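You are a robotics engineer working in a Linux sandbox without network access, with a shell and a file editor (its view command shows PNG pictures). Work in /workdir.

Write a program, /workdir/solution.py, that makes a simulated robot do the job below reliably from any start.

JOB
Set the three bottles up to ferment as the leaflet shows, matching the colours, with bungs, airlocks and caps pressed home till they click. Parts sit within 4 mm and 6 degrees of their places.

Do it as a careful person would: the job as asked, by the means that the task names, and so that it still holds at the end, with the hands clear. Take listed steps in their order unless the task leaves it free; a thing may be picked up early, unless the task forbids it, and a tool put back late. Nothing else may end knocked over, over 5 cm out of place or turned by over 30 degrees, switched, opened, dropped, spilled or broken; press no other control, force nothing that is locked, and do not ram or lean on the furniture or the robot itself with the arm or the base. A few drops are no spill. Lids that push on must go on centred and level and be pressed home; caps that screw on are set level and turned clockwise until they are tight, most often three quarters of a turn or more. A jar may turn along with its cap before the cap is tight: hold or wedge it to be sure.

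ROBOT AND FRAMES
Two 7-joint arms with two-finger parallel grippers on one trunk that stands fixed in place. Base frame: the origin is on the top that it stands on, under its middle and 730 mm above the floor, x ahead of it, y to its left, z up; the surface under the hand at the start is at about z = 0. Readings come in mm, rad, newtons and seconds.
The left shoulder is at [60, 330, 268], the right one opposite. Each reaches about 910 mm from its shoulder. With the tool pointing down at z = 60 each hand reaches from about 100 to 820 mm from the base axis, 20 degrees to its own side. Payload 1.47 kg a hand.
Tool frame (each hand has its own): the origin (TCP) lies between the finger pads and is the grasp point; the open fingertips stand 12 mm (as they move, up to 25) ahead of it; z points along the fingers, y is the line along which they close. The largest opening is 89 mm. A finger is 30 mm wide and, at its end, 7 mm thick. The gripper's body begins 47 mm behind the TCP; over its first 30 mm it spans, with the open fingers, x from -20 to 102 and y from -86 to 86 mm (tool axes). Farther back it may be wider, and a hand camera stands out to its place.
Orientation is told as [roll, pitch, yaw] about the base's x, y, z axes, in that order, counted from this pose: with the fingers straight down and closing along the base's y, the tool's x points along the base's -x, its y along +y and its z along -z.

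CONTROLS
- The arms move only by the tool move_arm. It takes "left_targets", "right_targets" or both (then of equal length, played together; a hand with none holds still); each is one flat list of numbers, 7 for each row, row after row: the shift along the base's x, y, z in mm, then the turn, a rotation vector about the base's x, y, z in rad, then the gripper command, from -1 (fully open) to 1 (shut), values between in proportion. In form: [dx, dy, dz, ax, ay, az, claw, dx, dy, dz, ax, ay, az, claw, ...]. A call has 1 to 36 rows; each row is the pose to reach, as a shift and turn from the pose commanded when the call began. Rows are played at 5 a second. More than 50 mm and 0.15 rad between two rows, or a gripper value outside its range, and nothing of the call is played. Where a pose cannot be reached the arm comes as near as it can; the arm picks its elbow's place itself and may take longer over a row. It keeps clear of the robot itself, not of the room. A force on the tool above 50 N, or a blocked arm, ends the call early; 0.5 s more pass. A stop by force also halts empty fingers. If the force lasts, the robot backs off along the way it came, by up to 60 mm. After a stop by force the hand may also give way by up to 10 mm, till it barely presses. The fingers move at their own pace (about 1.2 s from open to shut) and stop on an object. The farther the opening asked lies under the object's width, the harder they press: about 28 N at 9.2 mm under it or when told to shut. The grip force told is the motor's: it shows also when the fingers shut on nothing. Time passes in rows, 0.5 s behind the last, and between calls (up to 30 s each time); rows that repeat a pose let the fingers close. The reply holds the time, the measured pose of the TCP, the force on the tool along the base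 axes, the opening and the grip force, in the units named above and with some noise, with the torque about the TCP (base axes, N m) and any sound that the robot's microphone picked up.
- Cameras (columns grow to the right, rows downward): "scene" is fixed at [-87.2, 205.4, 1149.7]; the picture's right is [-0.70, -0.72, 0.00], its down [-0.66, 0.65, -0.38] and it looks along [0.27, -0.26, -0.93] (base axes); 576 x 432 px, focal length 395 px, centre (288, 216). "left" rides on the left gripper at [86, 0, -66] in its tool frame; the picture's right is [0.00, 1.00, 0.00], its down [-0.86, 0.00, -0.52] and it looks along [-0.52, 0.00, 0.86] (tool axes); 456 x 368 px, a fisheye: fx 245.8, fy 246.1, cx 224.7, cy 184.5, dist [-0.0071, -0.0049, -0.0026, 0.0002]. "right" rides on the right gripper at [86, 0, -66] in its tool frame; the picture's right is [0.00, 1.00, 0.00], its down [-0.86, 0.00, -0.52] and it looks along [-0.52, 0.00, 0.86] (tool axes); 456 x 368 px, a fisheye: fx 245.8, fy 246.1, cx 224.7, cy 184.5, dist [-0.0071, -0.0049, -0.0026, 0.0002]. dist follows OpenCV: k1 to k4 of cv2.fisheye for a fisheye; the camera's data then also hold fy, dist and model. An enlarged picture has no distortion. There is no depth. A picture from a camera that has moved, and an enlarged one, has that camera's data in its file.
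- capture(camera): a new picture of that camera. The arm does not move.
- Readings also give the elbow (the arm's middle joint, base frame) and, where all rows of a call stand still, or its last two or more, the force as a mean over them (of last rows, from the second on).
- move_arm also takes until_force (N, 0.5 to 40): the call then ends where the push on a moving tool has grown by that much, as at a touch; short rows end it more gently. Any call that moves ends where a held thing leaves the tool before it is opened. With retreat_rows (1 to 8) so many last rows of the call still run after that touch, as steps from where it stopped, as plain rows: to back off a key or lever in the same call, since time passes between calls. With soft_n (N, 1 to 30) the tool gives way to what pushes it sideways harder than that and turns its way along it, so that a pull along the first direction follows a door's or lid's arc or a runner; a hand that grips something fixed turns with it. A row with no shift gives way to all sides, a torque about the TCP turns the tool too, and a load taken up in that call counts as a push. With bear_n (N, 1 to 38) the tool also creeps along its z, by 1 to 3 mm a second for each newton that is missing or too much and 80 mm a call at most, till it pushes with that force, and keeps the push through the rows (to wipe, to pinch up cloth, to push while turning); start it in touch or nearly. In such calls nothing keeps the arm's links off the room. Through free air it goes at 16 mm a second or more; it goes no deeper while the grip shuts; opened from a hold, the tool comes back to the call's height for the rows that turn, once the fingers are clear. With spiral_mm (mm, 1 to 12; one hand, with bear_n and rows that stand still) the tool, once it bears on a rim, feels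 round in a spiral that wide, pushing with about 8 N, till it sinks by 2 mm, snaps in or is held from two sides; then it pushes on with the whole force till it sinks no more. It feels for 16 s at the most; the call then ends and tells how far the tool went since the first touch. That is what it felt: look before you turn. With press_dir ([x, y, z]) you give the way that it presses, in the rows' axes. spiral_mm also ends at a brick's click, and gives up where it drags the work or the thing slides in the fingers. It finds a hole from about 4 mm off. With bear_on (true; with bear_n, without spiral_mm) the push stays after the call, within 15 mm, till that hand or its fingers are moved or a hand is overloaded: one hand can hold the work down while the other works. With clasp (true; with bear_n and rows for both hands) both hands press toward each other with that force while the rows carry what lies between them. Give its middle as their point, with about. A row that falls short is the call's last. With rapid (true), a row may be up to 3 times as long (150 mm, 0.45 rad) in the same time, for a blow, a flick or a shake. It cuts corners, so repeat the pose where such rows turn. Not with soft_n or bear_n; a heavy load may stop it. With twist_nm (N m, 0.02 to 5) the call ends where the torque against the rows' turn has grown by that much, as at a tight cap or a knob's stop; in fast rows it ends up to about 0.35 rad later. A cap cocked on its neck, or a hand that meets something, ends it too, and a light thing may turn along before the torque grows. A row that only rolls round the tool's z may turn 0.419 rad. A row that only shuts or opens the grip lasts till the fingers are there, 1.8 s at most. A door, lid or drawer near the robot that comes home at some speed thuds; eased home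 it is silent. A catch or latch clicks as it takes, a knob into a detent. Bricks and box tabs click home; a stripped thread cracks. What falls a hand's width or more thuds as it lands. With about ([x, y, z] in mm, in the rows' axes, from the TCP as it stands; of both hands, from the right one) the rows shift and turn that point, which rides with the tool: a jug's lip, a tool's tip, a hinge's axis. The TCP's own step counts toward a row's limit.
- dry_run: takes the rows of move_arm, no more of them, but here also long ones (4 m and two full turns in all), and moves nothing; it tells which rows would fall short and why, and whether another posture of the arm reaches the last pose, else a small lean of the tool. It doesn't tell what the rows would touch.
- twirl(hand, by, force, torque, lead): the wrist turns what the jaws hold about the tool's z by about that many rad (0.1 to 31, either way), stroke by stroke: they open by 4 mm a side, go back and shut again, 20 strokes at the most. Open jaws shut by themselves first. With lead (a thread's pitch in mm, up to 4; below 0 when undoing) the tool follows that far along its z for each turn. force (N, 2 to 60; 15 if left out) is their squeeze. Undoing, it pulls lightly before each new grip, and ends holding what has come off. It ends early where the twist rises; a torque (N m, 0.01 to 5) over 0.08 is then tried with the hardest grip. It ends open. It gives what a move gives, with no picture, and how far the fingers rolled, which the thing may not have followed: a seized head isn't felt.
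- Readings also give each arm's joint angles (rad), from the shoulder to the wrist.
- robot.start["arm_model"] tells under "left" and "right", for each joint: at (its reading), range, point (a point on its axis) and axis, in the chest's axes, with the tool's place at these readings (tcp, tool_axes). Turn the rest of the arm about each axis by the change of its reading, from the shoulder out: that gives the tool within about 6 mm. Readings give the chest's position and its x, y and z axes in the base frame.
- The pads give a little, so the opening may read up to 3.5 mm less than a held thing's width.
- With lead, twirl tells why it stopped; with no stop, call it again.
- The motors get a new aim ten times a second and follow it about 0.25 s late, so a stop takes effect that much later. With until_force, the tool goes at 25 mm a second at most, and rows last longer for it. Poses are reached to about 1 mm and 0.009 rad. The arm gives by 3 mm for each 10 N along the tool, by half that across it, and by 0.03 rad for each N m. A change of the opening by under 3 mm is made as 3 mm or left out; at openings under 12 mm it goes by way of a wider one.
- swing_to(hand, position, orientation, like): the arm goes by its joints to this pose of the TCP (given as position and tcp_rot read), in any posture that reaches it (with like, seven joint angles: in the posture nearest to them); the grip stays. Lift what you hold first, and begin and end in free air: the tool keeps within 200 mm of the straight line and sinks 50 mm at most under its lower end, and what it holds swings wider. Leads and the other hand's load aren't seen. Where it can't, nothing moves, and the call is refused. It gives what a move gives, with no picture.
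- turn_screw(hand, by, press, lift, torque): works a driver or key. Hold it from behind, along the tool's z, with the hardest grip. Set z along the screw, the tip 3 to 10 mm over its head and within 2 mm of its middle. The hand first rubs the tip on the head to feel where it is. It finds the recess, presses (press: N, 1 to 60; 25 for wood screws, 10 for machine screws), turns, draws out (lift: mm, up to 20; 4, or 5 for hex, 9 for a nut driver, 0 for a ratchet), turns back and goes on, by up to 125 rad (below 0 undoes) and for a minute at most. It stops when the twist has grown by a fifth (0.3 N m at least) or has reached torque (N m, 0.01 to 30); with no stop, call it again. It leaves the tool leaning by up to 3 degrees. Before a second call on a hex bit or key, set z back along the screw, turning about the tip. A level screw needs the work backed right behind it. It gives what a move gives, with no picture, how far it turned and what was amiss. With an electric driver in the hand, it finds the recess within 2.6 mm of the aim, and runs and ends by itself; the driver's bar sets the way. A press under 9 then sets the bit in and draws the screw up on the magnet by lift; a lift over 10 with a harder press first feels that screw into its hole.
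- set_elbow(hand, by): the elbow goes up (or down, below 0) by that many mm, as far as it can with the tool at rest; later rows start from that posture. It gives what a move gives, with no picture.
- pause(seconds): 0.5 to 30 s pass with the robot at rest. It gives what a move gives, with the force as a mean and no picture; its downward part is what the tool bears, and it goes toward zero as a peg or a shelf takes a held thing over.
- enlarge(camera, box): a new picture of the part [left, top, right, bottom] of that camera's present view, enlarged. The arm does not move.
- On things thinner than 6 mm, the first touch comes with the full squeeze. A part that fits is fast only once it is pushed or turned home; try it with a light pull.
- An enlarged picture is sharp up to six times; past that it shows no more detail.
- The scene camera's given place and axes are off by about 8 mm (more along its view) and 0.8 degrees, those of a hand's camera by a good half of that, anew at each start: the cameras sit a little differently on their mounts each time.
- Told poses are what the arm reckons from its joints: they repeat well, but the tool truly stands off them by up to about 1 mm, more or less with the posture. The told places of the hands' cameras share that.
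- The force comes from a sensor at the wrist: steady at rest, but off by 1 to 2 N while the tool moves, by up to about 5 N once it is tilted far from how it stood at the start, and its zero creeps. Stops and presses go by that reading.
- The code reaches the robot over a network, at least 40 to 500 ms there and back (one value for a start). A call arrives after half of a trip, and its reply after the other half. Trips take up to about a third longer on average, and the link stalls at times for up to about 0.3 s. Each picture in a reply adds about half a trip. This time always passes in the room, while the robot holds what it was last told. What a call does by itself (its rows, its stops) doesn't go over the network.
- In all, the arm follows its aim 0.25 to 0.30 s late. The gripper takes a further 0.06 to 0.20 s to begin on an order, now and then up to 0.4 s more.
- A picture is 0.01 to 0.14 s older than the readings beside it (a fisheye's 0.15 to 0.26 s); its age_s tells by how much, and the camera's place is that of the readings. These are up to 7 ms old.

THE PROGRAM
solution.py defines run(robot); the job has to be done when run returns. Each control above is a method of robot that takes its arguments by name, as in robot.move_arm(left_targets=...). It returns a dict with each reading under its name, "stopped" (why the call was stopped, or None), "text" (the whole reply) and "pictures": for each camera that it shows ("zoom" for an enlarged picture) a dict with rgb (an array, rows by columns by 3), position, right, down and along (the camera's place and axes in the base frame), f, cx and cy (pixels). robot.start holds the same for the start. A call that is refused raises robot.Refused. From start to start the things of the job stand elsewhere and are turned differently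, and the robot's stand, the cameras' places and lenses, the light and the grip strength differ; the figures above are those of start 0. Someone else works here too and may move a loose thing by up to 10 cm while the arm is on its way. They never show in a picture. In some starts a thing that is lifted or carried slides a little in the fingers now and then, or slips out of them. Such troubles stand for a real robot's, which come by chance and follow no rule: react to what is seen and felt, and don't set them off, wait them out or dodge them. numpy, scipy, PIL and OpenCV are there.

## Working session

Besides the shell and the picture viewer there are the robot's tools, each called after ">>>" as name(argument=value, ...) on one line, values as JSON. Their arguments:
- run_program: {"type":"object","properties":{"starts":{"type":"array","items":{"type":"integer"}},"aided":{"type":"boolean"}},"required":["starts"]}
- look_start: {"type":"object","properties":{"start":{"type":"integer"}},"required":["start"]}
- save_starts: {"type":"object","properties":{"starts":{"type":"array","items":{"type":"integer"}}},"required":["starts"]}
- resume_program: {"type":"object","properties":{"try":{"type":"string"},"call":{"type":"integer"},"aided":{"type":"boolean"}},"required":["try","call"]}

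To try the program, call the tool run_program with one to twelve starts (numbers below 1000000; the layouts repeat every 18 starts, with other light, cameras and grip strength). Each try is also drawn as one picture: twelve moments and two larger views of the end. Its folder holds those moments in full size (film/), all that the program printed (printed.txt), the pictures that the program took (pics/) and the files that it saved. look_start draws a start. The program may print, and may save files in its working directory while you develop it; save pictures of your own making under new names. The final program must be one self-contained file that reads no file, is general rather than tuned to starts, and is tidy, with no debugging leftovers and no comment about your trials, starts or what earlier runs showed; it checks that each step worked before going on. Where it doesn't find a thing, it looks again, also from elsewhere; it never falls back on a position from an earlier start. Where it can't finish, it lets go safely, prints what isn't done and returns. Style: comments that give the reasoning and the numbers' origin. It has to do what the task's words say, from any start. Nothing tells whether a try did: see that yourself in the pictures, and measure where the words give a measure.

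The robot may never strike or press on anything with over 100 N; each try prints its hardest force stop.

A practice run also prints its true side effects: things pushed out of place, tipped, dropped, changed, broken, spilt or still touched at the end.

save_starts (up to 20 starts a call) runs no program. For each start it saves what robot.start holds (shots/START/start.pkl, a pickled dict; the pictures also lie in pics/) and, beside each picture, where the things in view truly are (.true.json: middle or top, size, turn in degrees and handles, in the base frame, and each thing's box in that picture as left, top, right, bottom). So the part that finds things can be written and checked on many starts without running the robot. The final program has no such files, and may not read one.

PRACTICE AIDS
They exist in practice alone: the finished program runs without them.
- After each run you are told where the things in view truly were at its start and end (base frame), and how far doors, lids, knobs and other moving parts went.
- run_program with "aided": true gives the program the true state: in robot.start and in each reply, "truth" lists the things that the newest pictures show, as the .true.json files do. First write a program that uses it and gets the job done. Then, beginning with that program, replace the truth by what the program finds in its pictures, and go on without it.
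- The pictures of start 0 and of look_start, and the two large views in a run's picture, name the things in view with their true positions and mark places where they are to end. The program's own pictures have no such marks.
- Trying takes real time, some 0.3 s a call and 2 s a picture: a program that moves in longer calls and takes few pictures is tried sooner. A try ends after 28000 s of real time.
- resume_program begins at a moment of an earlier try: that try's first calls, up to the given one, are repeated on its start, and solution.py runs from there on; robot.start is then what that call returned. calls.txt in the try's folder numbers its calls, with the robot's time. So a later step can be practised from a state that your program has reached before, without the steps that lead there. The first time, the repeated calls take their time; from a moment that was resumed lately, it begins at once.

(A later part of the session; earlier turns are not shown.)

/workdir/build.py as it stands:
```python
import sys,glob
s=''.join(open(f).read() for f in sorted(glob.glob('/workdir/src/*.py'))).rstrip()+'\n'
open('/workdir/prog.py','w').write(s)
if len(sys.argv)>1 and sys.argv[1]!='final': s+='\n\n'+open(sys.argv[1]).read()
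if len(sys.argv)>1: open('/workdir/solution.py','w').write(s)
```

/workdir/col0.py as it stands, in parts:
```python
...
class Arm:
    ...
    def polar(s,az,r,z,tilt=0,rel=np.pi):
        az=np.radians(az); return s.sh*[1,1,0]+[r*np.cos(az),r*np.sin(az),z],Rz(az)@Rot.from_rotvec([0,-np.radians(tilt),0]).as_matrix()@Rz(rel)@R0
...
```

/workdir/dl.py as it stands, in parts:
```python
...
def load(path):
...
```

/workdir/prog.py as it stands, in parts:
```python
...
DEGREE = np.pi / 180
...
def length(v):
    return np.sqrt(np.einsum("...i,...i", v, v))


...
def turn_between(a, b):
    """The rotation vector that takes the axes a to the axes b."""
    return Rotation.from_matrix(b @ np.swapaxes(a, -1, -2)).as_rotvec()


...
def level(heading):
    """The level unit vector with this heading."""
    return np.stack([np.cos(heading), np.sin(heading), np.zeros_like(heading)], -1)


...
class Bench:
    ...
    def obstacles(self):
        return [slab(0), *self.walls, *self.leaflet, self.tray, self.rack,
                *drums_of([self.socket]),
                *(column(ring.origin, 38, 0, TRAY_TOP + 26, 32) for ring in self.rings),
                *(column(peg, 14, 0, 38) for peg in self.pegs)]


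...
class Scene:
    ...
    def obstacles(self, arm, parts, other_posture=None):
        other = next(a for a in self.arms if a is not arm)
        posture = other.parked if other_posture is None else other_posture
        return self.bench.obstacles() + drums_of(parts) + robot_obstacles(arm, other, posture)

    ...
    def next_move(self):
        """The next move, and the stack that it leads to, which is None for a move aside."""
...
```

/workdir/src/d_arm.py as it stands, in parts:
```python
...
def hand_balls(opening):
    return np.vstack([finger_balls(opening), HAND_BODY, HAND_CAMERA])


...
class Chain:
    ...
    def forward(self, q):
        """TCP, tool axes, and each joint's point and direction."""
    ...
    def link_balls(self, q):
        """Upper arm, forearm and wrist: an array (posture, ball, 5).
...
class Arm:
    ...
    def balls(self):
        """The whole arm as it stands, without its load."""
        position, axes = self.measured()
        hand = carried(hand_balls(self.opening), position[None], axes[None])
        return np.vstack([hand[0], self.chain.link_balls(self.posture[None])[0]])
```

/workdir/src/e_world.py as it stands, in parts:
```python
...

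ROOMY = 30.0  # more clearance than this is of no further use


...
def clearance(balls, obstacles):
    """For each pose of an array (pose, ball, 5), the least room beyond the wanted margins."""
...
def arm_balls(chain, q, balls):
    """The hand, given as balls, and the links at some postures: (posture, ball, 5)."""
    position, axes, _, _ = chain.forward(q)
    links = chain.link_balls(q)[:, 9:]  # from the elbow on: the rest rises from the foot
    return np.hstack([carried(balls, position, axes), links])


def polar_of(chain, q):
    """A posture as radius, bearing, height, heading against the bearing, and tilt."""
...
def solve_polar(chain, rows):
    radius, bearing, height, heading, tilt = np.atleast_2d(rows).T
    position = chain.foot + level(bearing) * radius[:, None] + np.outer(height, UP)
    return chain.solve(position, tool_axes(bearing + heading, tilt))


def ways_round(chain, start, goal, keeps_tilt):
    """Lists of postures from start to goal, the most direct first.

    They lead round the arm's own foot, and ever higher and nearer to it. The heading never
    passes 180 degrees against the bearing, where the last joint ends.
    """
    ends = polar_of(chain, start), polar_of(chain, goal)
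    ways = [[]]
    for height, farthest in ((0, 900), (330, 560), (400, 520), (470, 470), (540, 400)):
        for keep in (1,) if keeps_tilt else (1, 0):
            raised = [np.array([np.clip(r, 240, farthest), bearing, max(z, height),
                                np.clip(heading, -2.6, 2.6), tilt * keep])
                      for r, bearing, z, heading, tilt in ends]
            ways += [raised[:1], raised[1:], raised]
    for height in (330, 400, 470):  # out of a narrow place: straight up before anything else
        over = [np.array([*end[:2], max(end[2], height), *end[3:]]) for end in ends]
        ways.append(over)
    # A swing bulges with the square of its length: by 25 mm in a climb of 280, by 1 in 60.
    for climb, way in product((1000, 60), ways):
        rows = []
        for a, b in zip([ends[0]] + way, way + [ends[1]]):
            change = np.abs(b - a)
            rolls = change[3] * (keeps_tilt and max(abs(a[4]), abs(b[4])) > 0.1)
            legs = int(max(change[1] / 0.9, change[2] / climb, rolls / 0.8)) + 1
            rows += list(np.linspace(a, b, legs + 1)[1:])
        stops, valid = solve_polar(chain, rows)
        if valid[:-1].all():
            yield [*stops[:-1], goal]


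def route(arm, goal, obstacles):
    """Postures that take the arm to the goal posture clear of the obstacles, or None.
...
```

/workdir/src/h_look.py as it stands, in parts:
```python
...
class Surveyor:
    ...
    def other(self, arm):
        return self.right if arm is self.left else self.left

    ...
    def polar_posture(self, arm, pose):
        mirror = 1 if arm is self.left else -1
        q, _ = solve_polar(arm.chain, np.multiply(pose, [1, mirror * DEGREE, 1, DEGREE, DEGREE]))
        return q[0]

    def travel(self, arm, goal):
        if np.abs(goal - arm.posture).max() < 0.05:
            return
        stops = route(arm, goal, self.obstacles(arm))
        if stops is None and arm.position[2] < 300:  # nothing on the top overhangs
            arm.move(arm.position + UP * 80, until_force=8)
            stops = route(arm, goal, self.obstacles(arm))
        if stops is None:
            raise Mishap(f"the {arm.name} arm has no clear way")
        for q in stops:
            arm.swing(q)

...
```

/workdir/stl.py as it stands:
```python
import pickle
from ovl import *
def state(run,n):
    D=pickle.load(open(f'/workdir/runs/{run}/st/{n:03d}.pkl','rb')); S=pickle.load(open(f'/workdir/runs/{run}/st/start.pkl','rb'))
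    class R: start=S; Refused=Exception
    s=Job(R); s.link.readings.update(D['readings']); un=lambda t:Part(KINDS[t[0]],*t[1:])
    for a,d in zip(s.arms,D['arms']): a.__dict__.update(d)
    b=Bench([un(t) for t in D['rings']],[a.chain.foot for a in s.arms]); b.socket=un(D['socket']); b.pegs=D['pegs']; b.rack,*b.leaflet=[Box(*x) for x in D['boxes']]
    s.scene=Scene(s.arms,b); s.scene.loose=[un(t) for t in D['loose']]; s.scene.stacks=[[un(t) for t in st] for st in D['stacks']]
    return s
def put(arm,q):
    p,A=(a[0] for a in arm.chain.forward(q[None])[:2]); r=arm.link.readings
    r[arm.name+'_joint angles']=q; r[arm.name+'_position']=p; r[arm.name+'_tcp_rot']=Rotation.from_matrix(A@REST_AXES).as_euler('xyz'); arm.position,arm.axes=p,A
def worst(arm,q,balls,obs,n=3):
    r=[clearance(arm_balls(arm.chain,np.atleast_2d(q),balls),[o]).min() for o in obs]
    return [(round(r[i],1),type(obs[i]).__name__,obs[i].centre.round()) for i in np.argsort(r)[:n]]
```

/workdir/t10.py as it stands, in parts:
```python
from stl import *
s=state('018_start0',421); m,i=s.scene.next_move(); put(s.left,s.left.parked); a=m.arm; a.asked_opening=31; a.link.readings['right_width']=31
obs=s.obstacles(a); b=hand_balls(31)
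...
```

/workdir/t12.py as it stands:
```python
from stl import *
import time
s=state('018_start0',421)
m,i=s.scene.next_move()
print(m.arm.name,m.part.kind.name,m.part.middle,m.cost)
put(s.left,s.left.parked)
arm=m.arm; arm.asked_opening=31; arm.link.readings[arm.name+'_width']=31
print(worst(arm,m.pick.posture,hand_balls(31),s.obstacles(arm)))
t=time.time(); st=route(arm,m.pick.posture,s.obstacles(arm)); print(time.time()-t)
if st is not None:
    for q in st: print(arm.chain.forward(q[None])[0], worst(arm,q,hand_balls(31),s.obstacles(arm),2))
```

```bash
cd /workdir && cat >> t12.py <<'EOF'
obs=s.obstacles(arm); print(polar_of(arm.chain,m.pick.posture), polar_of(arm.chain,arm.posture))
for stops in ways_round(arm.chain,arm.posture,m.pick.posture,False):
    passed = np.vstack([np.linspace(a, b, int(np.abs(b - a).max() / 0.05) + 2) for a, b in zip([arm.posture, *stops], stops)])
    print(len(stops), arm.chain.forward(np.array(stops))[0][-2].round(), worst(arm,passed,hand_balls(31),obs,2))
EOF
OMP_NUM_THREADS=1 python3 t12.py
```

```text
right float [132.63 186.08  23.1 ] 6.170603412222496
[(np.float64(12.4), 'Ball', array([105., 237., 361.])), (np.float64(16.7), 'Ball', array([119., 262., 315.])), (np.float64(18.0), 'Ball', array([134., 288., 268.]))]
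1.4148283004760742
[516.37   1.42 125.09  -2.47  -0.26] [249.57  -0.61 479.2    0.     0.  ]
3 [374. -40. 243.] [(np.float64(-18.8), 'Drum', array([340.,  55., 212.])), (np.float64(-13.8), 'Drum', array([340.,  55., 212.]))]
4 [374. -40. 243.] [(np.float64(-18.8), 'Drum', array([340.,  55., 212.])), (np.float64(-13.8), 'Drum', array([340.,  55., 212.]))]
4 [136. 181. 125.] [(np.float64(-18.8), 'Drum', array([340.,  55., 212.])), (np.float64(-13.8), 'Drum', array([340.,  55., 212.]))]
5 [136. 181. 125.] [(np.float64(-18.8), 'Drum', array([340.,  55., 212.])), (np.float64(-13.8), 'Drum', array([340.,  55., 212.]))]
4 [374. -40. 243.] [(np.float64(-18.8), 'Drum', array([340.,  55., 212.])), (np.float64(-13.8), 'Drum', array([340.,  55., 212.]))]
4 [136. 181. 125.] [(np.float64(-45.7), 'Ball', array([105., 237., 361.])), (np.float64(-27.9), 'Ball', array([119., 262., 315.]))]
5 [136. 181. 125.] [(np.float64(-45.7), 'Ball', array([105., 237., 361.])), (np.float64(-27.9), 'Ball', array([119., 262., 315.]))]
4 [374. -40. 243.] [(np.float64(-18.8), 'Drum', array([340.,  55., 212.])), (np.float64(-13.8), 'Drum', array([340.,  55., 212.]))]
4 [136. 181. 330.] [(np.float64(-43.3), 'Ball', array([105., 237., 361.])), (np.float64(-27.7), 'Ball', array([119., 262., 315.]))]
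5 [136. 181. 330.] [(np.float64(-43.3), 'Ball', array([105., 237., 361.])), (np.float64(-27.7), 'Ball', array([119., 262., 315.]))]
4 [374. -40. 243.] [(np.float64(-18.8), 'Drum', array([340.,  55., 212.])), (np.float64(-13.8), 'Drum', array([340.,  55., 212.]))]
4 [136. 181. 330.] [(np.float64(-64.7), 'Ball', array([105., 237., 361.])), (np.float64(-45.2), 'Ball', array([119., 262., 315.]))]
5 [136. 181. 330.] [(np.float64(-64.7), 'Ball', array([105., 237., 361.])), (np.float64(-45.2), 'Ball', array([119., 262., 315.]))]
4 [374. -40. 243.] [(np.float64(-18.8), 'Drum', array([340.,  55., 212.])), (np.float64(-13.8), 'Drum', array([340.,  55., 212.]))]
4 [136. 181. 400.] [(np.float64(-54.0), 'Ball', array([105., 237., 361.])), (np.float64(-37.1), 'Ball', array([119., 262., 315.]))]
5 [136. 181. 400.] [(np.float64(-54.0), 'Ball', array([105., 237., 361.])), (np.float64(-37.1), 'Ball', array([119., 262., 315.]))]
4 [374. -40. 243.] [(np.float64(-18.8), 'Drum', array([340.,  55., 212.])), (np.float64(-13.8), 'Drum', array([340.,  55., 212.]))]
4 [136. 181. 400.] [(np.float64(-72.7), 'Ball', array([105., 237., 361.])), (np.float64(-55.1), 'Ball', array([119., 262., 315.]))]
5 [136. 181. 400.] [(np.float64(-72.7), 'Ball', array([105., 237., 361.])), (np.float64(-55.1), 'Ball', array([119., 262., 315.]))]
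4 [374. -40. 243.] [(np.float64(-18.8), 'Drum', array([340.,  55., 212.])), (np.float64(-13.8), 'Drum', array([340.,  55., 212.]))]
4 [129. 135. 470.] [(np.float64(-50.8), 'Ball', array([105., 237., 361.])), (np.float64(-33.5), 'Ball', array([119., 262., 315.]))]
5 [129. 135. 470.] [(np.float64(-50.8), 'Ball', array([105., 237., 361.])), (np.float64(-33.5), 'Ball', array([119., 262., 315.]))]
4 [374. -40. 243.] [(np.float64(-18.8), 'Drum', array([340.,  55., 212.])), (np.float64(-13.8), 'Drum', array([340.,  55., 212.]))]
4 [129. 135. 470.] [(np.float64(-69.4), 'Ball', array([105., 237., 361.])), (np.float64(-49.7), 'Ball', array([119., 262., 315.]))]
5 [129. 135. 470.] [(np.float64(-69.4), 'Ball', array([105., 237., 361.])), (np.float64(-49.7), 'Ball', array([119., 262., 315.]))]
4 [374. -40. 263.] [(np.float64(-17.3), 'Drum', array([340.,  55., 212.])), (np.float64(-12.3), 'Drum', array([340.,  55., 212.]))]
4 [119.  66. 540.] [(np.float64(-46.0), 'Ball', array([105., 237., 361.])), (np.float64(-30.6), 'Ball', array([119., 262., 315.]))]
5 [119.  66. 540.] [(np.float64(-46.0), 'Ball', array([105., 237., 361.])), (np.float64(-30.6), 'Ball', array([119., 262., 315.]))]
4 [374. -40. 263.] [(np.float64(-17.3), 'Drum', array([340.,  55., 212.])), (np.float64(-12.3), 'Drum', array([340.,  55., 212.]))]
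4 [119.  66. 540.] [(np.float64(-67.2), 'Ball', array([105., 237., 361.])), (np.float64(-45.5), 'Ball', array([119., 262., 315.]))]
5 [119.  66. 540.] [(np.float64(-67.2), 'Ball', array([105., 237., 361.])), (np.float64(-45.5), 'Ball', array([119., 262., 315.]))]
5 [136. 181. 330.] [(np.float64(-43.3), 'Ball', array([105., 237., 361.])), (np.float64(-27.7), 'Ball', array([119., 262., 315.]))]
5 [136. 181. 400.] [(np.float64(-54.0), 'Ball', array([105., 237., 361.])), (np.float64(-37.1), 'Ball', array([119., 262., 315.]))]
5 [136. 181. 470.] [(np.float64(-59.2), 'Ball', array([105., 237., 361.])), (np.float64(-46.9), 'Ball', array([119., 262., 315.]))]
6 [280.  87. 184.] [(np.float64(-19.4), 'Drum', array([340.,  55., 212.])), (np.float64(-14.4), 'Drum', array([340.,  55., 212.]))]
7 [280.  87. 184.] [(np.float64(-19.4), 'Drum', array([340.,  55., 212.])), (np.float64(-14.4), 'Drum', array([340.,  55., 212.]))]
7 [136. 181. 125.] [(np.float64(-19.4), 'Drum', array([340.,  55., 212.])), (np.float64(-14.4), 'Drum', array([340.,  55., 212.]))]
8 [136. 181. 125.] [(np.float64(-19.4), 'Drum', array([340.,  55., 212.])), (np.float64(-14.4), 'Drum', array([340.,  55., 212.]))]
7 [280.  87. 184.] [(np.float64(-19.4), 'Drum', array([340.,  55., 212.])), (np.float64(-14.4), 'Drum', array([340.,  55., 212.]))]
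7 [136. 181. 125.] [(np.float64(-45.7), 'Ball', array([105., 237., 361.])), (np.float64(-27.9), 'Ball', array([119., 262., 315.]))]
8 [136. 181. 125.] [(np.float64(-45.7), 'Ball', array([105., 237., 361.])), (np.float64(-27.9), 'Ball', array([119., 262., 315.]))]
7 [280.  87. 184.] [(np.float64(-19.4), 'Drum', array([340.,  55., 212.])), (np.float64(-14.4), 'Drum', array([340.,  55., 212.]))]
7 [136. 181. 176.] [(np.float64(-32.5), 'Ball', array([105., 237., 361.])), (np.float64(-14.9), 'Ball', array([119., 262., 315.]))]
8 [136. 181. 176.] [(np.float64(-32.5), 'Ball', array([105., 237., 361.])), (np.float64(-14.9), 'Ball', array([119., 262., 315.]))]
7 [280.  87. 184.] [(np.float64(-19.4), 'Drum', array([340.,  55., 212.])), (np.float64(-14.4), 'Drum', array([340.,  55., 212.]))]
7 [136. 181. 176.] [(np.float64(-49.8), 'Ball', array([105., 237., 361.])), (np.float64(-25.8), 'Ball', array([119., 262., 315.]))]
8 [136. 181. 176.] [(np.float64(-49.8), 'Ball', array([105., 237., 361.])), (np.float64(-25.8), 'Ball', array([119., 262., 315.]))]
7 [280.  87. 184.] [(np.float64(-19.4), 'Drum', array([340.,  55., 212.])), (np.float64(-14.4), 'Drum', array([340.,  55., 212.]))]
8 [136. 181. 180.] [(np.float64(-32.7), 'Ball', array([105., 237., 361.])), (np.float64(-15.3), 'Ball', array([119., 262., 315.]))]
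9 [136. 181. 180.] [(np.float64(-32.7), 'Ball', array([105., 237., 361.])), (np.float64(-15.3), 'Ball', array([119., 262., 315.]))]
7 [280.  87. 184.] [(np.float64(-19.4), 'Drum', array([340.,  55., 212.])), (np.float64(-14.4), 'Drum', array([340.,  55., 212.]))]
8 [136. 181. 180.] [(np.float64(-45.9), 'Ball', array([105., 237., 361.])), (np.float64(-23.6), 'Ball', array([119., 262., 315.]))]
9 [136. 181. 180.] [(np.float64(-45.9), 'Ball', array([105., 237., 361.])), (np.float64(-23.6), 'Ball', array([119., 262., 315.]))]
7 [280.  87. 184.] [(np.float64(-19.4), 'Drum', array([340.,  55., 212.])), (np.float64(-14.4), 'Drum', array([340.,  55., 212.]))]
9 [135. 173. 183.] [(np.float64(-18.6), 'Ball', array([105., 237., 361.])), (np.float64(-4.3), 'Ball', array([119., 262., 315.]))]
10 [135. 173. 183.] [(np.float64(-18.6), 'Ball', array([105., 237., 361.])), (np.float64(-4.3), 'Ball', array([119., 262., 315.]))]
7 [280.  87. 184.] [(np.float64(-19.4), 'Drum', array([340.,  55., 212.])), (np.float64(-14.4), 'Drum', array([340.,  55., 212.]))]
9 [135. 173. 183.] [(np.float64(-28.7), 'Ball', array([105., 237., 361.])), (np.float64(-10.2), 'Ball', array([119., 262., 315.]))]
10 [135. 173. 183.] [(np.float64(-28.7), 'Ball', array([105., 237., 361.])), (np.float64(-10.2), 'Ball', array([119., 262., 315.]))]
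9 [263. 103. 184.] [(np.float64(-19.2), 'Drum', array([340.,  55., 212.])), (np.float64(-15.0), 'Drum', array([340.,  55., 212.]))]
10 [133. 164. 184.] [(np.float64(-2.7), 'Ball', array([105., 237., 361.])), (np.float64(6.4), 'Ball', array([119., 262., 315.]))]
12 [133. 164. 184.] [(np.float64(-2.7), 'Ball', array([105., 237., 361.])), (np.float64(6.4), 'Ball', array([119., 262., 315.]))]
9 [263. 103. 184.] [(np.float64(-19.2), 'Drum', array([340.,  55., 212.])), (np.float64(-15.0), 'Drum', array([340.,  55., 212.]))]
10 [133. 164. 184.] [(np.float64(-9.6), 'Ball', array([105., 237., 361.])), (np.float64(2.5), 'Ball', array([119., 262., 315.]))]
12 [133. 164. 184.] [(np.float64(-9.6), 'Ball', array([105., 237., 361.])), (np.float64(2.5), 'Ball', array([119., 262., 315.]))]
8 [136. 181. 176.] [(np.float64(-32.5), 'Ball', array([105., 237., 361.])), (np.float64(-14.9), 'Ball', array([119., 262., 315.]))]
9 [136. 181. 180.] [(np.float64(-32.7), 'Ball', array([105., 237., 361.])), (np.float64(-15.3), 'Ball', array([119., 262., 315.]))]
10 [136. 181. 183.] [(np.float64(-32.4), 'Ball', array([105., 237., 361.])), (np.float64(-15.3), 'Ball', array([119., 262., 315.]))]
```

```bash
cd /workdir && python3 - <<'EOF'
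s = open('src/e_world.py').read()
a = s.index("def ways_round(")
s = s[:a] + '''class Journey:
    """The search for postures that take an arm to a goal posture clear of obstacles."""

    def __init__(self, arm, goal, obstacles):
        self.chain, self.load, self.start, self.goal = arm.chain, arm.load, arm.posture, goal
        self.liquid = arm.load is not None and arm.load.kind.family == "bottle"
        self.balls = hand_balls(max(arm.opening, arm.asked_opening))
        if arm.load:
            self.balls = np.vstack([self.balls, arm.load.balls(5)])
        ends = np.array([self.start, goal])
        self.polar = [polar_of(self.chain, q) for q in ends]
        self.poses = list(zip(*self.chain.forward(ends)[:2]))
        at_ends = arm_balls(self.chain, ends, self.balls)
        rooms = [(obstacle, clearance(at_ends, [obstacle])) for obstacle in obstacles]
        self.near = [(obstacle, room) for obstacle, room in rooms if room.min() < AMPLE + 2]
        self.far = [obstacle for obstacle, room in rooms if room.min() >= AMPLE + 2]

    def room(self, *stops):
        """The least room on the swings through these postures.

        A thing that is near at an end doesn't count while it recedes by 1 in 10 from there.
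        """
        passed = np.vstack([np.linspace(a, b, int(np.abs(b - a).max() / 0.05) + 2)
                            for a, b in zip(stops, stops[1:])])
        position, axes, _, _ = self.chain.forward(passed)
        if self.liquid and (axes @ self.load.axis)[:, 2].min() < np.cos(20 * DEGREE):
            return -np.inf
        away = np.array([length((position - there)[:, :2]) + 100 * length(turn_between(its, axes))
                         for there, its in self.poses])
        swept = arm_balls(self.chain, passed, self.balls)
        least = clearance(swept, self.far).min()
        for obstacle, at_ends in self.near:
            room = clearance(swept, [obstacle])
            least = room[room < (at_ends[:, None] - 2 + 0.1 * away).min(0)].min(initial=least)
        return least

    def plain_ways(self):
        """Ways round the arm's own foot, ever higher and nearer to it.

        The heading never passes 180 degrees against the bearing, where the last joint ends.
        """
        ways = [[]]
        for height, farthest in ((0, 900), (330, 560), (400, 520), (470, 470), (540, 400)):
            for keep in (1,) if self.liquid else (1, 0):
                raised = [np.array([np.clip(r, 240, farthest), bearing, max(z, height),
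                                    np.clip(heading, -2.6, 2.6), tilt * keep])
                          for r, bearing, z, heading, tilt in self.polar]
                ways += [raised[:1], raised[1:], raised]
        for way in ways:
            rows = []
            for a, b in zip(self.polar[:1] + way, way + self.polar[1:]):
                # Short legs stay near the straight line, and keep a bottle in a tilted hand level.
                rolls = abs(b[3] - a[3]) * (self.liquid and max(abs(a[4]), abs(b[4])) > 0.1)
                legs = int(max(abs(b[1] - a[1]) / 0.9, rolls / 0.8)) + 1
                rows += list(np.linspace(a, b, legs + 1)[1:])
            stops, valid = solve_polar(self.chain, rows)
            if valid[:-1].all():
                yield [*stops[:-1], self.goal]

    def winding_way(self, count=900):
        """Grow a tree from each end toward random postures till the two meet (RRT-connect)."""
        random = np.random.default_rng(0)
        shares = np.clip(random.uniform(-0.7, 1.7, (count, 5)), 0, 1)
        shares[::2] = shares[::2, :1]
        spread = np.array([90, 0.2, 0, 0.4, 0 if self.liquid else 0.15])
        rows = (self.polar[0] + shares * (self.polar[1] - self.polar[0])
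                + random.uniform(0, 1, (count, 1)) * random.normal(0, spread, (count, 5)))
        rows[:, 2] += random.uniform(0, 1, count) * np.maximum(480 - rows[:, 2], 60)
        aims, valid = solve_polar(self.chain, rows)
        trees = [[[self.start]], [[self.goal]]]  # each branch is its postures from the root on
        for turn_number, aim in enumerate(aims[valid]):
            for tree in trees[::1 if turn_number % 2 else -1]:
                branch = min(tree, key=lambda branch: length((branch[-1] - aim) * JOINT_WEIGHTS))
                steps = int(np.abs((aim - branch[-1]) * JOINT_WEIGHTS).max() / 0.15) + 1
                grown = len(tree)
                for q in np.linspace(branch[-1], aim, steps + 1)[1:]:
                    if self.room(branch[-1], q) < ENOUGH:
                        break
                    branch = branch + [q]
                    tree.append(branch)
                if len(tree) == grown:
                    break
                aim = branch[-1]
                if all(np.allclose(other[-1][-1], aim) for other in trees):
                    return self.shortened(trees[0][-1] + trees[1][-1][::-1])
        return None

    def shortened(self, stops):
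        """The way without its start, and without the stops that one swing can pass over."""
        way = stops[:1]
        while len(stops) > 1:
            reach = next((k for k in range(len(stops) - 1, 1, -1)
                          if abs(stops[k][0] - stops[0][0]) < 0.9
                          and self.room(stops[0], stops[k]) >= ENOUGH), 1)
            stops = stops[reach:]
            way.append(stops[0])
        return way[1:]

    def way(self):
        """The first plain way with ample room, else the best with enough, else a winding one."""
        best, best_room = None, ENOUGH
        for stops in self.plain_ways():
            room = self.room(self.start, *stops)
            if room >= AMPLE:
                return stops
            if room > best_room:
                best, best_room = stops, room
        return best or self.winding_way()


'''
s = s.replace('''ROOMY = 30.0  # more clearance than this is of no further use
''', '''# Room beyond the margins of the balls: what a swing needs, as its path is only known to a
# few mm, what it should have, and beyond what more is of no use.
ENOUGH, AMPLE, ROOMY = 6.0, 15.0, 30.0
JOINT_WEIGHTS = np.array([1, 1, 1, 0.8, 0.5, 0.5, 0.25])  # by how far each joint moves the hand
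''')
open('src/e_world.py', 'w').write(s)
s = open('src/h_look.py').read()
s = s.replace("route(arm, goal, self.obstacles(arm))", "Journey(arm, goal, self.obstacles(arm)).way()")
open('src/h_look.py', 'w').write(s)
EOF
python3 build.py && cat > t12.py <<'EOF'
from stl import *
import time
s=state('018_start0',421)
m,i=s.scene.next_move()
print(m.arm.name,m.part.kind.name,m.part.middle,m.cost)
put(s.left,s.left.parked)
arm=m.arm; arm.asked_opening=31; arm.link.readings[arm.name+'_width']=31
for a,b in ((arm.parked,m.pick.posture),(m.pick.posture,m.place.posture)):
  put(arm,a)
  t=time.time(); J=Journey(arm,b,s.obstacles(arm)); st=J.way(); print(time.time()-t)
  if st is not None:
    print(J.room(a,*st))
    for q in st: print(arm.chain.forward(q[None])[0], q, worst(arm,q,hand_balls(31),s.obstacles(arm),2))
for pose in [(280,60,450,0,0),(340,60,450,0,0),(400,60,450,0,0),(460,60,450,0,0),(400,80,450,0,0)]:
    q=s.polar_posture(s.left,pose); print(pose,q, s.left.chain.link_balls(q[None])[0,[2,4,6,8,10,12],:3].round().tolist())
EOF
OMP_NUM_THREADS=1 python3 t12.py
```

```text
right float [132.63 186.08  23.1 ] 6.170603412222496
1.2369799613952637
18.016462569761842
[[ 348.69 -241.74  492.25]] [ 0.19 -0.58  0.    1.83  0.12  1.72  1.2 ] [(np.float64(30.0), 'Box', array([  -0.,   -0., -500.])), (np.float64(30.0), 'Box', array([1240.,  -50.,    0.]))]
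[[189.63  57.06 462.56]] [ 1.08 -0.42  0.    1.9   0.31  1.38  2.13] [(np.float64(30.0), 'Box', array([  -0.,   -0., -500.])), (np.float64(30.0), 'Box', array([1240.,  -50.,    0.]))]
[[193.08 154.41 135.26]] [1.25 0.14 0.   2.2  0.29 0.67 1.97] [(np.float64(30.0), 'Box', array([  -0.,   -0., -500.])), (np.float64(30.0), 'Box', array([1240.,  -50.,    0.]))]
[[135.68 180.78 125.09]] [1.38 0.18 0.   2.21 0.31 0.58 2.18] [(np.float64(12.4), 'Ball', array([105., 237., 361.])), (np.float64(16.7), 'Ball', array([119., 262., 315.]))]
0.5267183780670166
17.153442841173266
[[ 345.72 -159.07  470.  ]] [ 0.54 -0.37  0.    1.7  -0.    1.81  1.06] [(np.float64(30.0), 'Box', array([  -0.,   -0., -500.])), (np.float64(30.0), 'Box', array([1240.,  -50.,    0.]))]
[[ 345.68 -158.98  351.11]] [ 0.39 -0.37  0.    2.04  0.21  1.63  0.9 ] [(np.float64(30.0), 'Box', array([  -0.,   -0., -500.])), (np.float64(30.0), 'Box', array([1240.,  -50.,    0.]))]
(280, 60, 450, 0, 0) [-1.05 -0.56  0.    1.91 -0.    1.8  -0.  ] [[134.0, 288.0, 268.0], [105.0, 237.0, 361.0], [17.0, 255.0, 406.0], [-7.0, 213.0, 482.0], [4.0, 233.0, 544.0], [-65.0, 273.0, 544.0]]
(340, 60, 450, 0, 0) [-1.05 -0.38  0.    1.77 -0.    1.75 -0.  ] [[134.0, 288.0, 268.0], [114.0, 252.0, 370.0], [30.0, 278.0, 420.0], [14.0, 249.0, 503.0], [31.0, 279.0, 560.0], [-39.0, 319.0, 560.0]]
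(400, 60, 450, 0, 0) [-1.05 -0.18  0.    1.59 -0.    1.73 -0.  ] [[134.0, 287.0, 268.0], [124.0, 270.0, 376.0], [45.0, 304.0, 428.0], [37.0, 290.0, 517.0], [59.0, 328.0, 566.0], [-10.0, 368.0, 566.0]]
(460, 60, 450, 0, 0) [-1.05  0.03  0.    1.36 -0.    1.75 -0.  ] [[134.0, 287.0, 268.0], [136.0, 290.0, 378.0], [63.0, 334.0, 431.0], [64.0, 336.0, 521.0], [91.0, 383.0, 559.0], [21.0, 423.0, 559.0]]
(400, 80, 450, 0, 0) [-1.4  -0.18  0.    1.59 -0.    1.73 -0.  ] [[144.0, 315.0, 268.0], [141.0, 296.0, 376.0], [55.0, 301.0, 428.0], [52.0, 285.0, 517.0], [60.0, 328.0, 566.0], [-19.0, 342.0, 566.0]]
```

```bash
cd /workdir && grep -h "FIT check" runs/018_start[01]/log.txt | cut -c1-170 | awk '{print $4,$5,$6,$7,$8,$9,$10,$11}' | column -c 200; grep -h "FIT review" runs/018_start[01]/log.txt | awk '{for(i=1;i<=NF;i++) if($i=="sup") print $(i+1), $4, $5}' | sort -n | head -8; grep -n "cap\[.* 19\." runs/018_start*/log.txt | cut -c1-600
```

```text
0.28 cap sup
0.40 cap sup
0.57 airlock sup
0.64 airlock sup
0.65 airlock sup
0.66 airlock sup
0.67 airlock sup
0.70 airlock sup
runs/018_start1/log.txt:241:[257] == survey 45s purple bung[239.7 403.7  14.8]/0 green bung[551.3 328.1  14.8]/0 float[502.5 161.7  23.4]/0 float[142.  114.1  23.5]/0 float[321.6  98.   23.5]/0 cap[ 225.1 -228.5    7.5]/0 cap[ 209.1 -332.1    7.4]/0 cap[ 480.7 -133.4   19.5]/115 thermometer[ 382.9 -340.5   83.3]/0 airlock[ 453.1 -112.7   15.8]/90 airlock[ 438.1 -377.5   16.2]/90 airlock[189.9  -6.2  15.9]/90 mounts [array([ 1.1, -1.9, -2.8, -0.1,  0.2, -0.1]), array([ 2.6, -2.5,  0.2, -0.2,  0. , -0.2])]bash: column: command not found
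```

```bash
cd /workdir && grep -h "FIT check" runs/018_start[01]/log.txt | sed 's/.*check_placed//; s/dang.*|//; s/  */ /g'; grep -n "FIT review cap sup 0.[234]" runs/018_start*/log.txt | cut -c1-250; grep -n "MISHAP" runs/018_start1/log.txt | cut -c1-250; ls runs/018_start1/ov | grep review
```

```text
 plum bottle sup 0.78 d=[-0.1 -0.9 0.3] vs plum wine bottle [0.2 0.3 0.3] tilt 0
 cider bottle sup 0.86 d=[ 0.1 -0.4 0.7] vs cider bottle [0.5 0.8 0.7] tilt 0
 gooseberry bottle sup 0.76 d=[0.7 0.5 0.3] vs gooseberry wine bottle [ 0.3 -0.5 0.3] tilt 0
 yellow bung sup 0.96 d=[ 0. -0. -0.7] vs yellow bung [-0.4 -0.4 -0.7] tilt 0
 green bung sup 0.93 d=[-0.2 -0.2 -0.9] vs green bung [-1. -0.7 -0.9] tilt 0
 purple bung sup 1.00 d=[ 0.1 0.4 -0.6] vs purple bung [-0.5 -1. -0.6] tilt 0
 airlock sup 0.41 d=[0.1 0.2 0.7] vs airlock [-0.3 -1.1 0.2] tilt 0
 airlock sup 0.97 d=[ 0.1 -0. 0.3] vs airlock [ 0.2 -0.2 -0.2] tilt 0
 airlock sup 0.69 d=[ 0.9 -0.5 0.4] vs airlock [ 1.4 -1.4 -0.1] tilt 0
 float sup 0.53 d=[ 0.8 -0.6 -0.9] vs airlock float [-0.1 0.9 -1.4] tilt 0
 float sup 0.48 d=[ 0.1 -0.1 -0.5] vs airlock float [ 0.2 -0.7 -1. ] tilt 0
 gooseberry bottle sup 0.70 d=[ 0.5 0.4 -0.3] vs gooseberry wine bottle [ 0.1 0.4 -0.3] tilt 0
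 cider bottle sup 0.83 d=[-0.2 -0.1 -0.1] vs cider bottle [ 0.6 0.2 -0.1] tilt 0
 plum bottle sup 0.71 d=[ 0.1 0.8 -0.7] vs plum wine bottle [ 0.8 -0.1 -0.7] tilt 0
 yellow bung sup 0.91 d=[-0.4 -0.3 -0.7] vs yellow bung [ 0.5 0.6 -0.7] tilt 0
 green bung sup 0.91 d=[ 0.1 -0. -0.7] vs green bung [ 0.6 1. -0.7] tilt 0
 purple bung sup 0.80 d=[ 0.2 0.3 -0.1] vs purple bung [ 0. 0.9 -0.1] tilt 0
 airlock sup 0.84 d=[-0.5 -0.9 0.4] vs airlock [-0.1 -0.1 -0.1] tilt 0
 airlock sup 0.57 d=[-0.9 0.8 -0.2] vs airlock [-0.8 1. -0.7] tilt 0
 airlock sup 0.69 d=[ 0.6 -0.8 0.1] vs airlock [ 0.2 -0.7 -0.4] tilt 0
 float sup 0.46 d=[ 0.8 0.5 -1.1] vs airlock float [-0.5 0.1 -1.6] tilt 0
 float sup 0.52 d=[ 1.2 0. -1.3] vs airlock float [ 0.2 0.1 -1.8] tilt 0
 float sup 0.45 d=[-0.5 -0.5 0.1] vs airlock float [ 0.2 -0.2 -0.4] tilt 0
 cap sup 0.98 d=[ 0.4 0.3 -0.9] vs dust cap [ 0.2 0.5 -0.4] tilt 0
 cap sup 0.99 d=[ 0.3 -0.3 -0.4] vs dust cap [0.4 0.4 0.1] tilt 0
 cap sup 0.94 d=[ 0. 0. -1.1] vs dust cap [ 0.6 -0. -0.6] tilt 0
 thermometer sup 0.70 d=[ 0.4 -1.3 -1.6] vs thermometer [ 1.1 -0.1 -2.1] tilt 0
runs/018_start1/log.txt:417:[385]   FIT review cap sup 0.40 d=[ 0.9 -0.4 -0. ] dang=4.5 o=[ 476.6 -139.4   19.3] tilt=90.0 | vs dust cap [-0.3  1.2 11.3] tilt 0
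runs/018_start1/log.txt:631:[546]   FIT review cap sup 0.28 d=[ 1.7 -1.3 -0. ] dang=2.5 o=[ 476.2 -140.1   19.3] tilt=90.0 | vs dust cap [-0.  -0.4 11.3] tilt 0
205:[208] MISHAP in fetch the green bung is not in the fingers
633:[546] MISHAP in fetch the cap is not where it was
385_review_cap.jpg
385_review_cap.pkl
546_review_cap.jpg
546_review_cap.pkl
```

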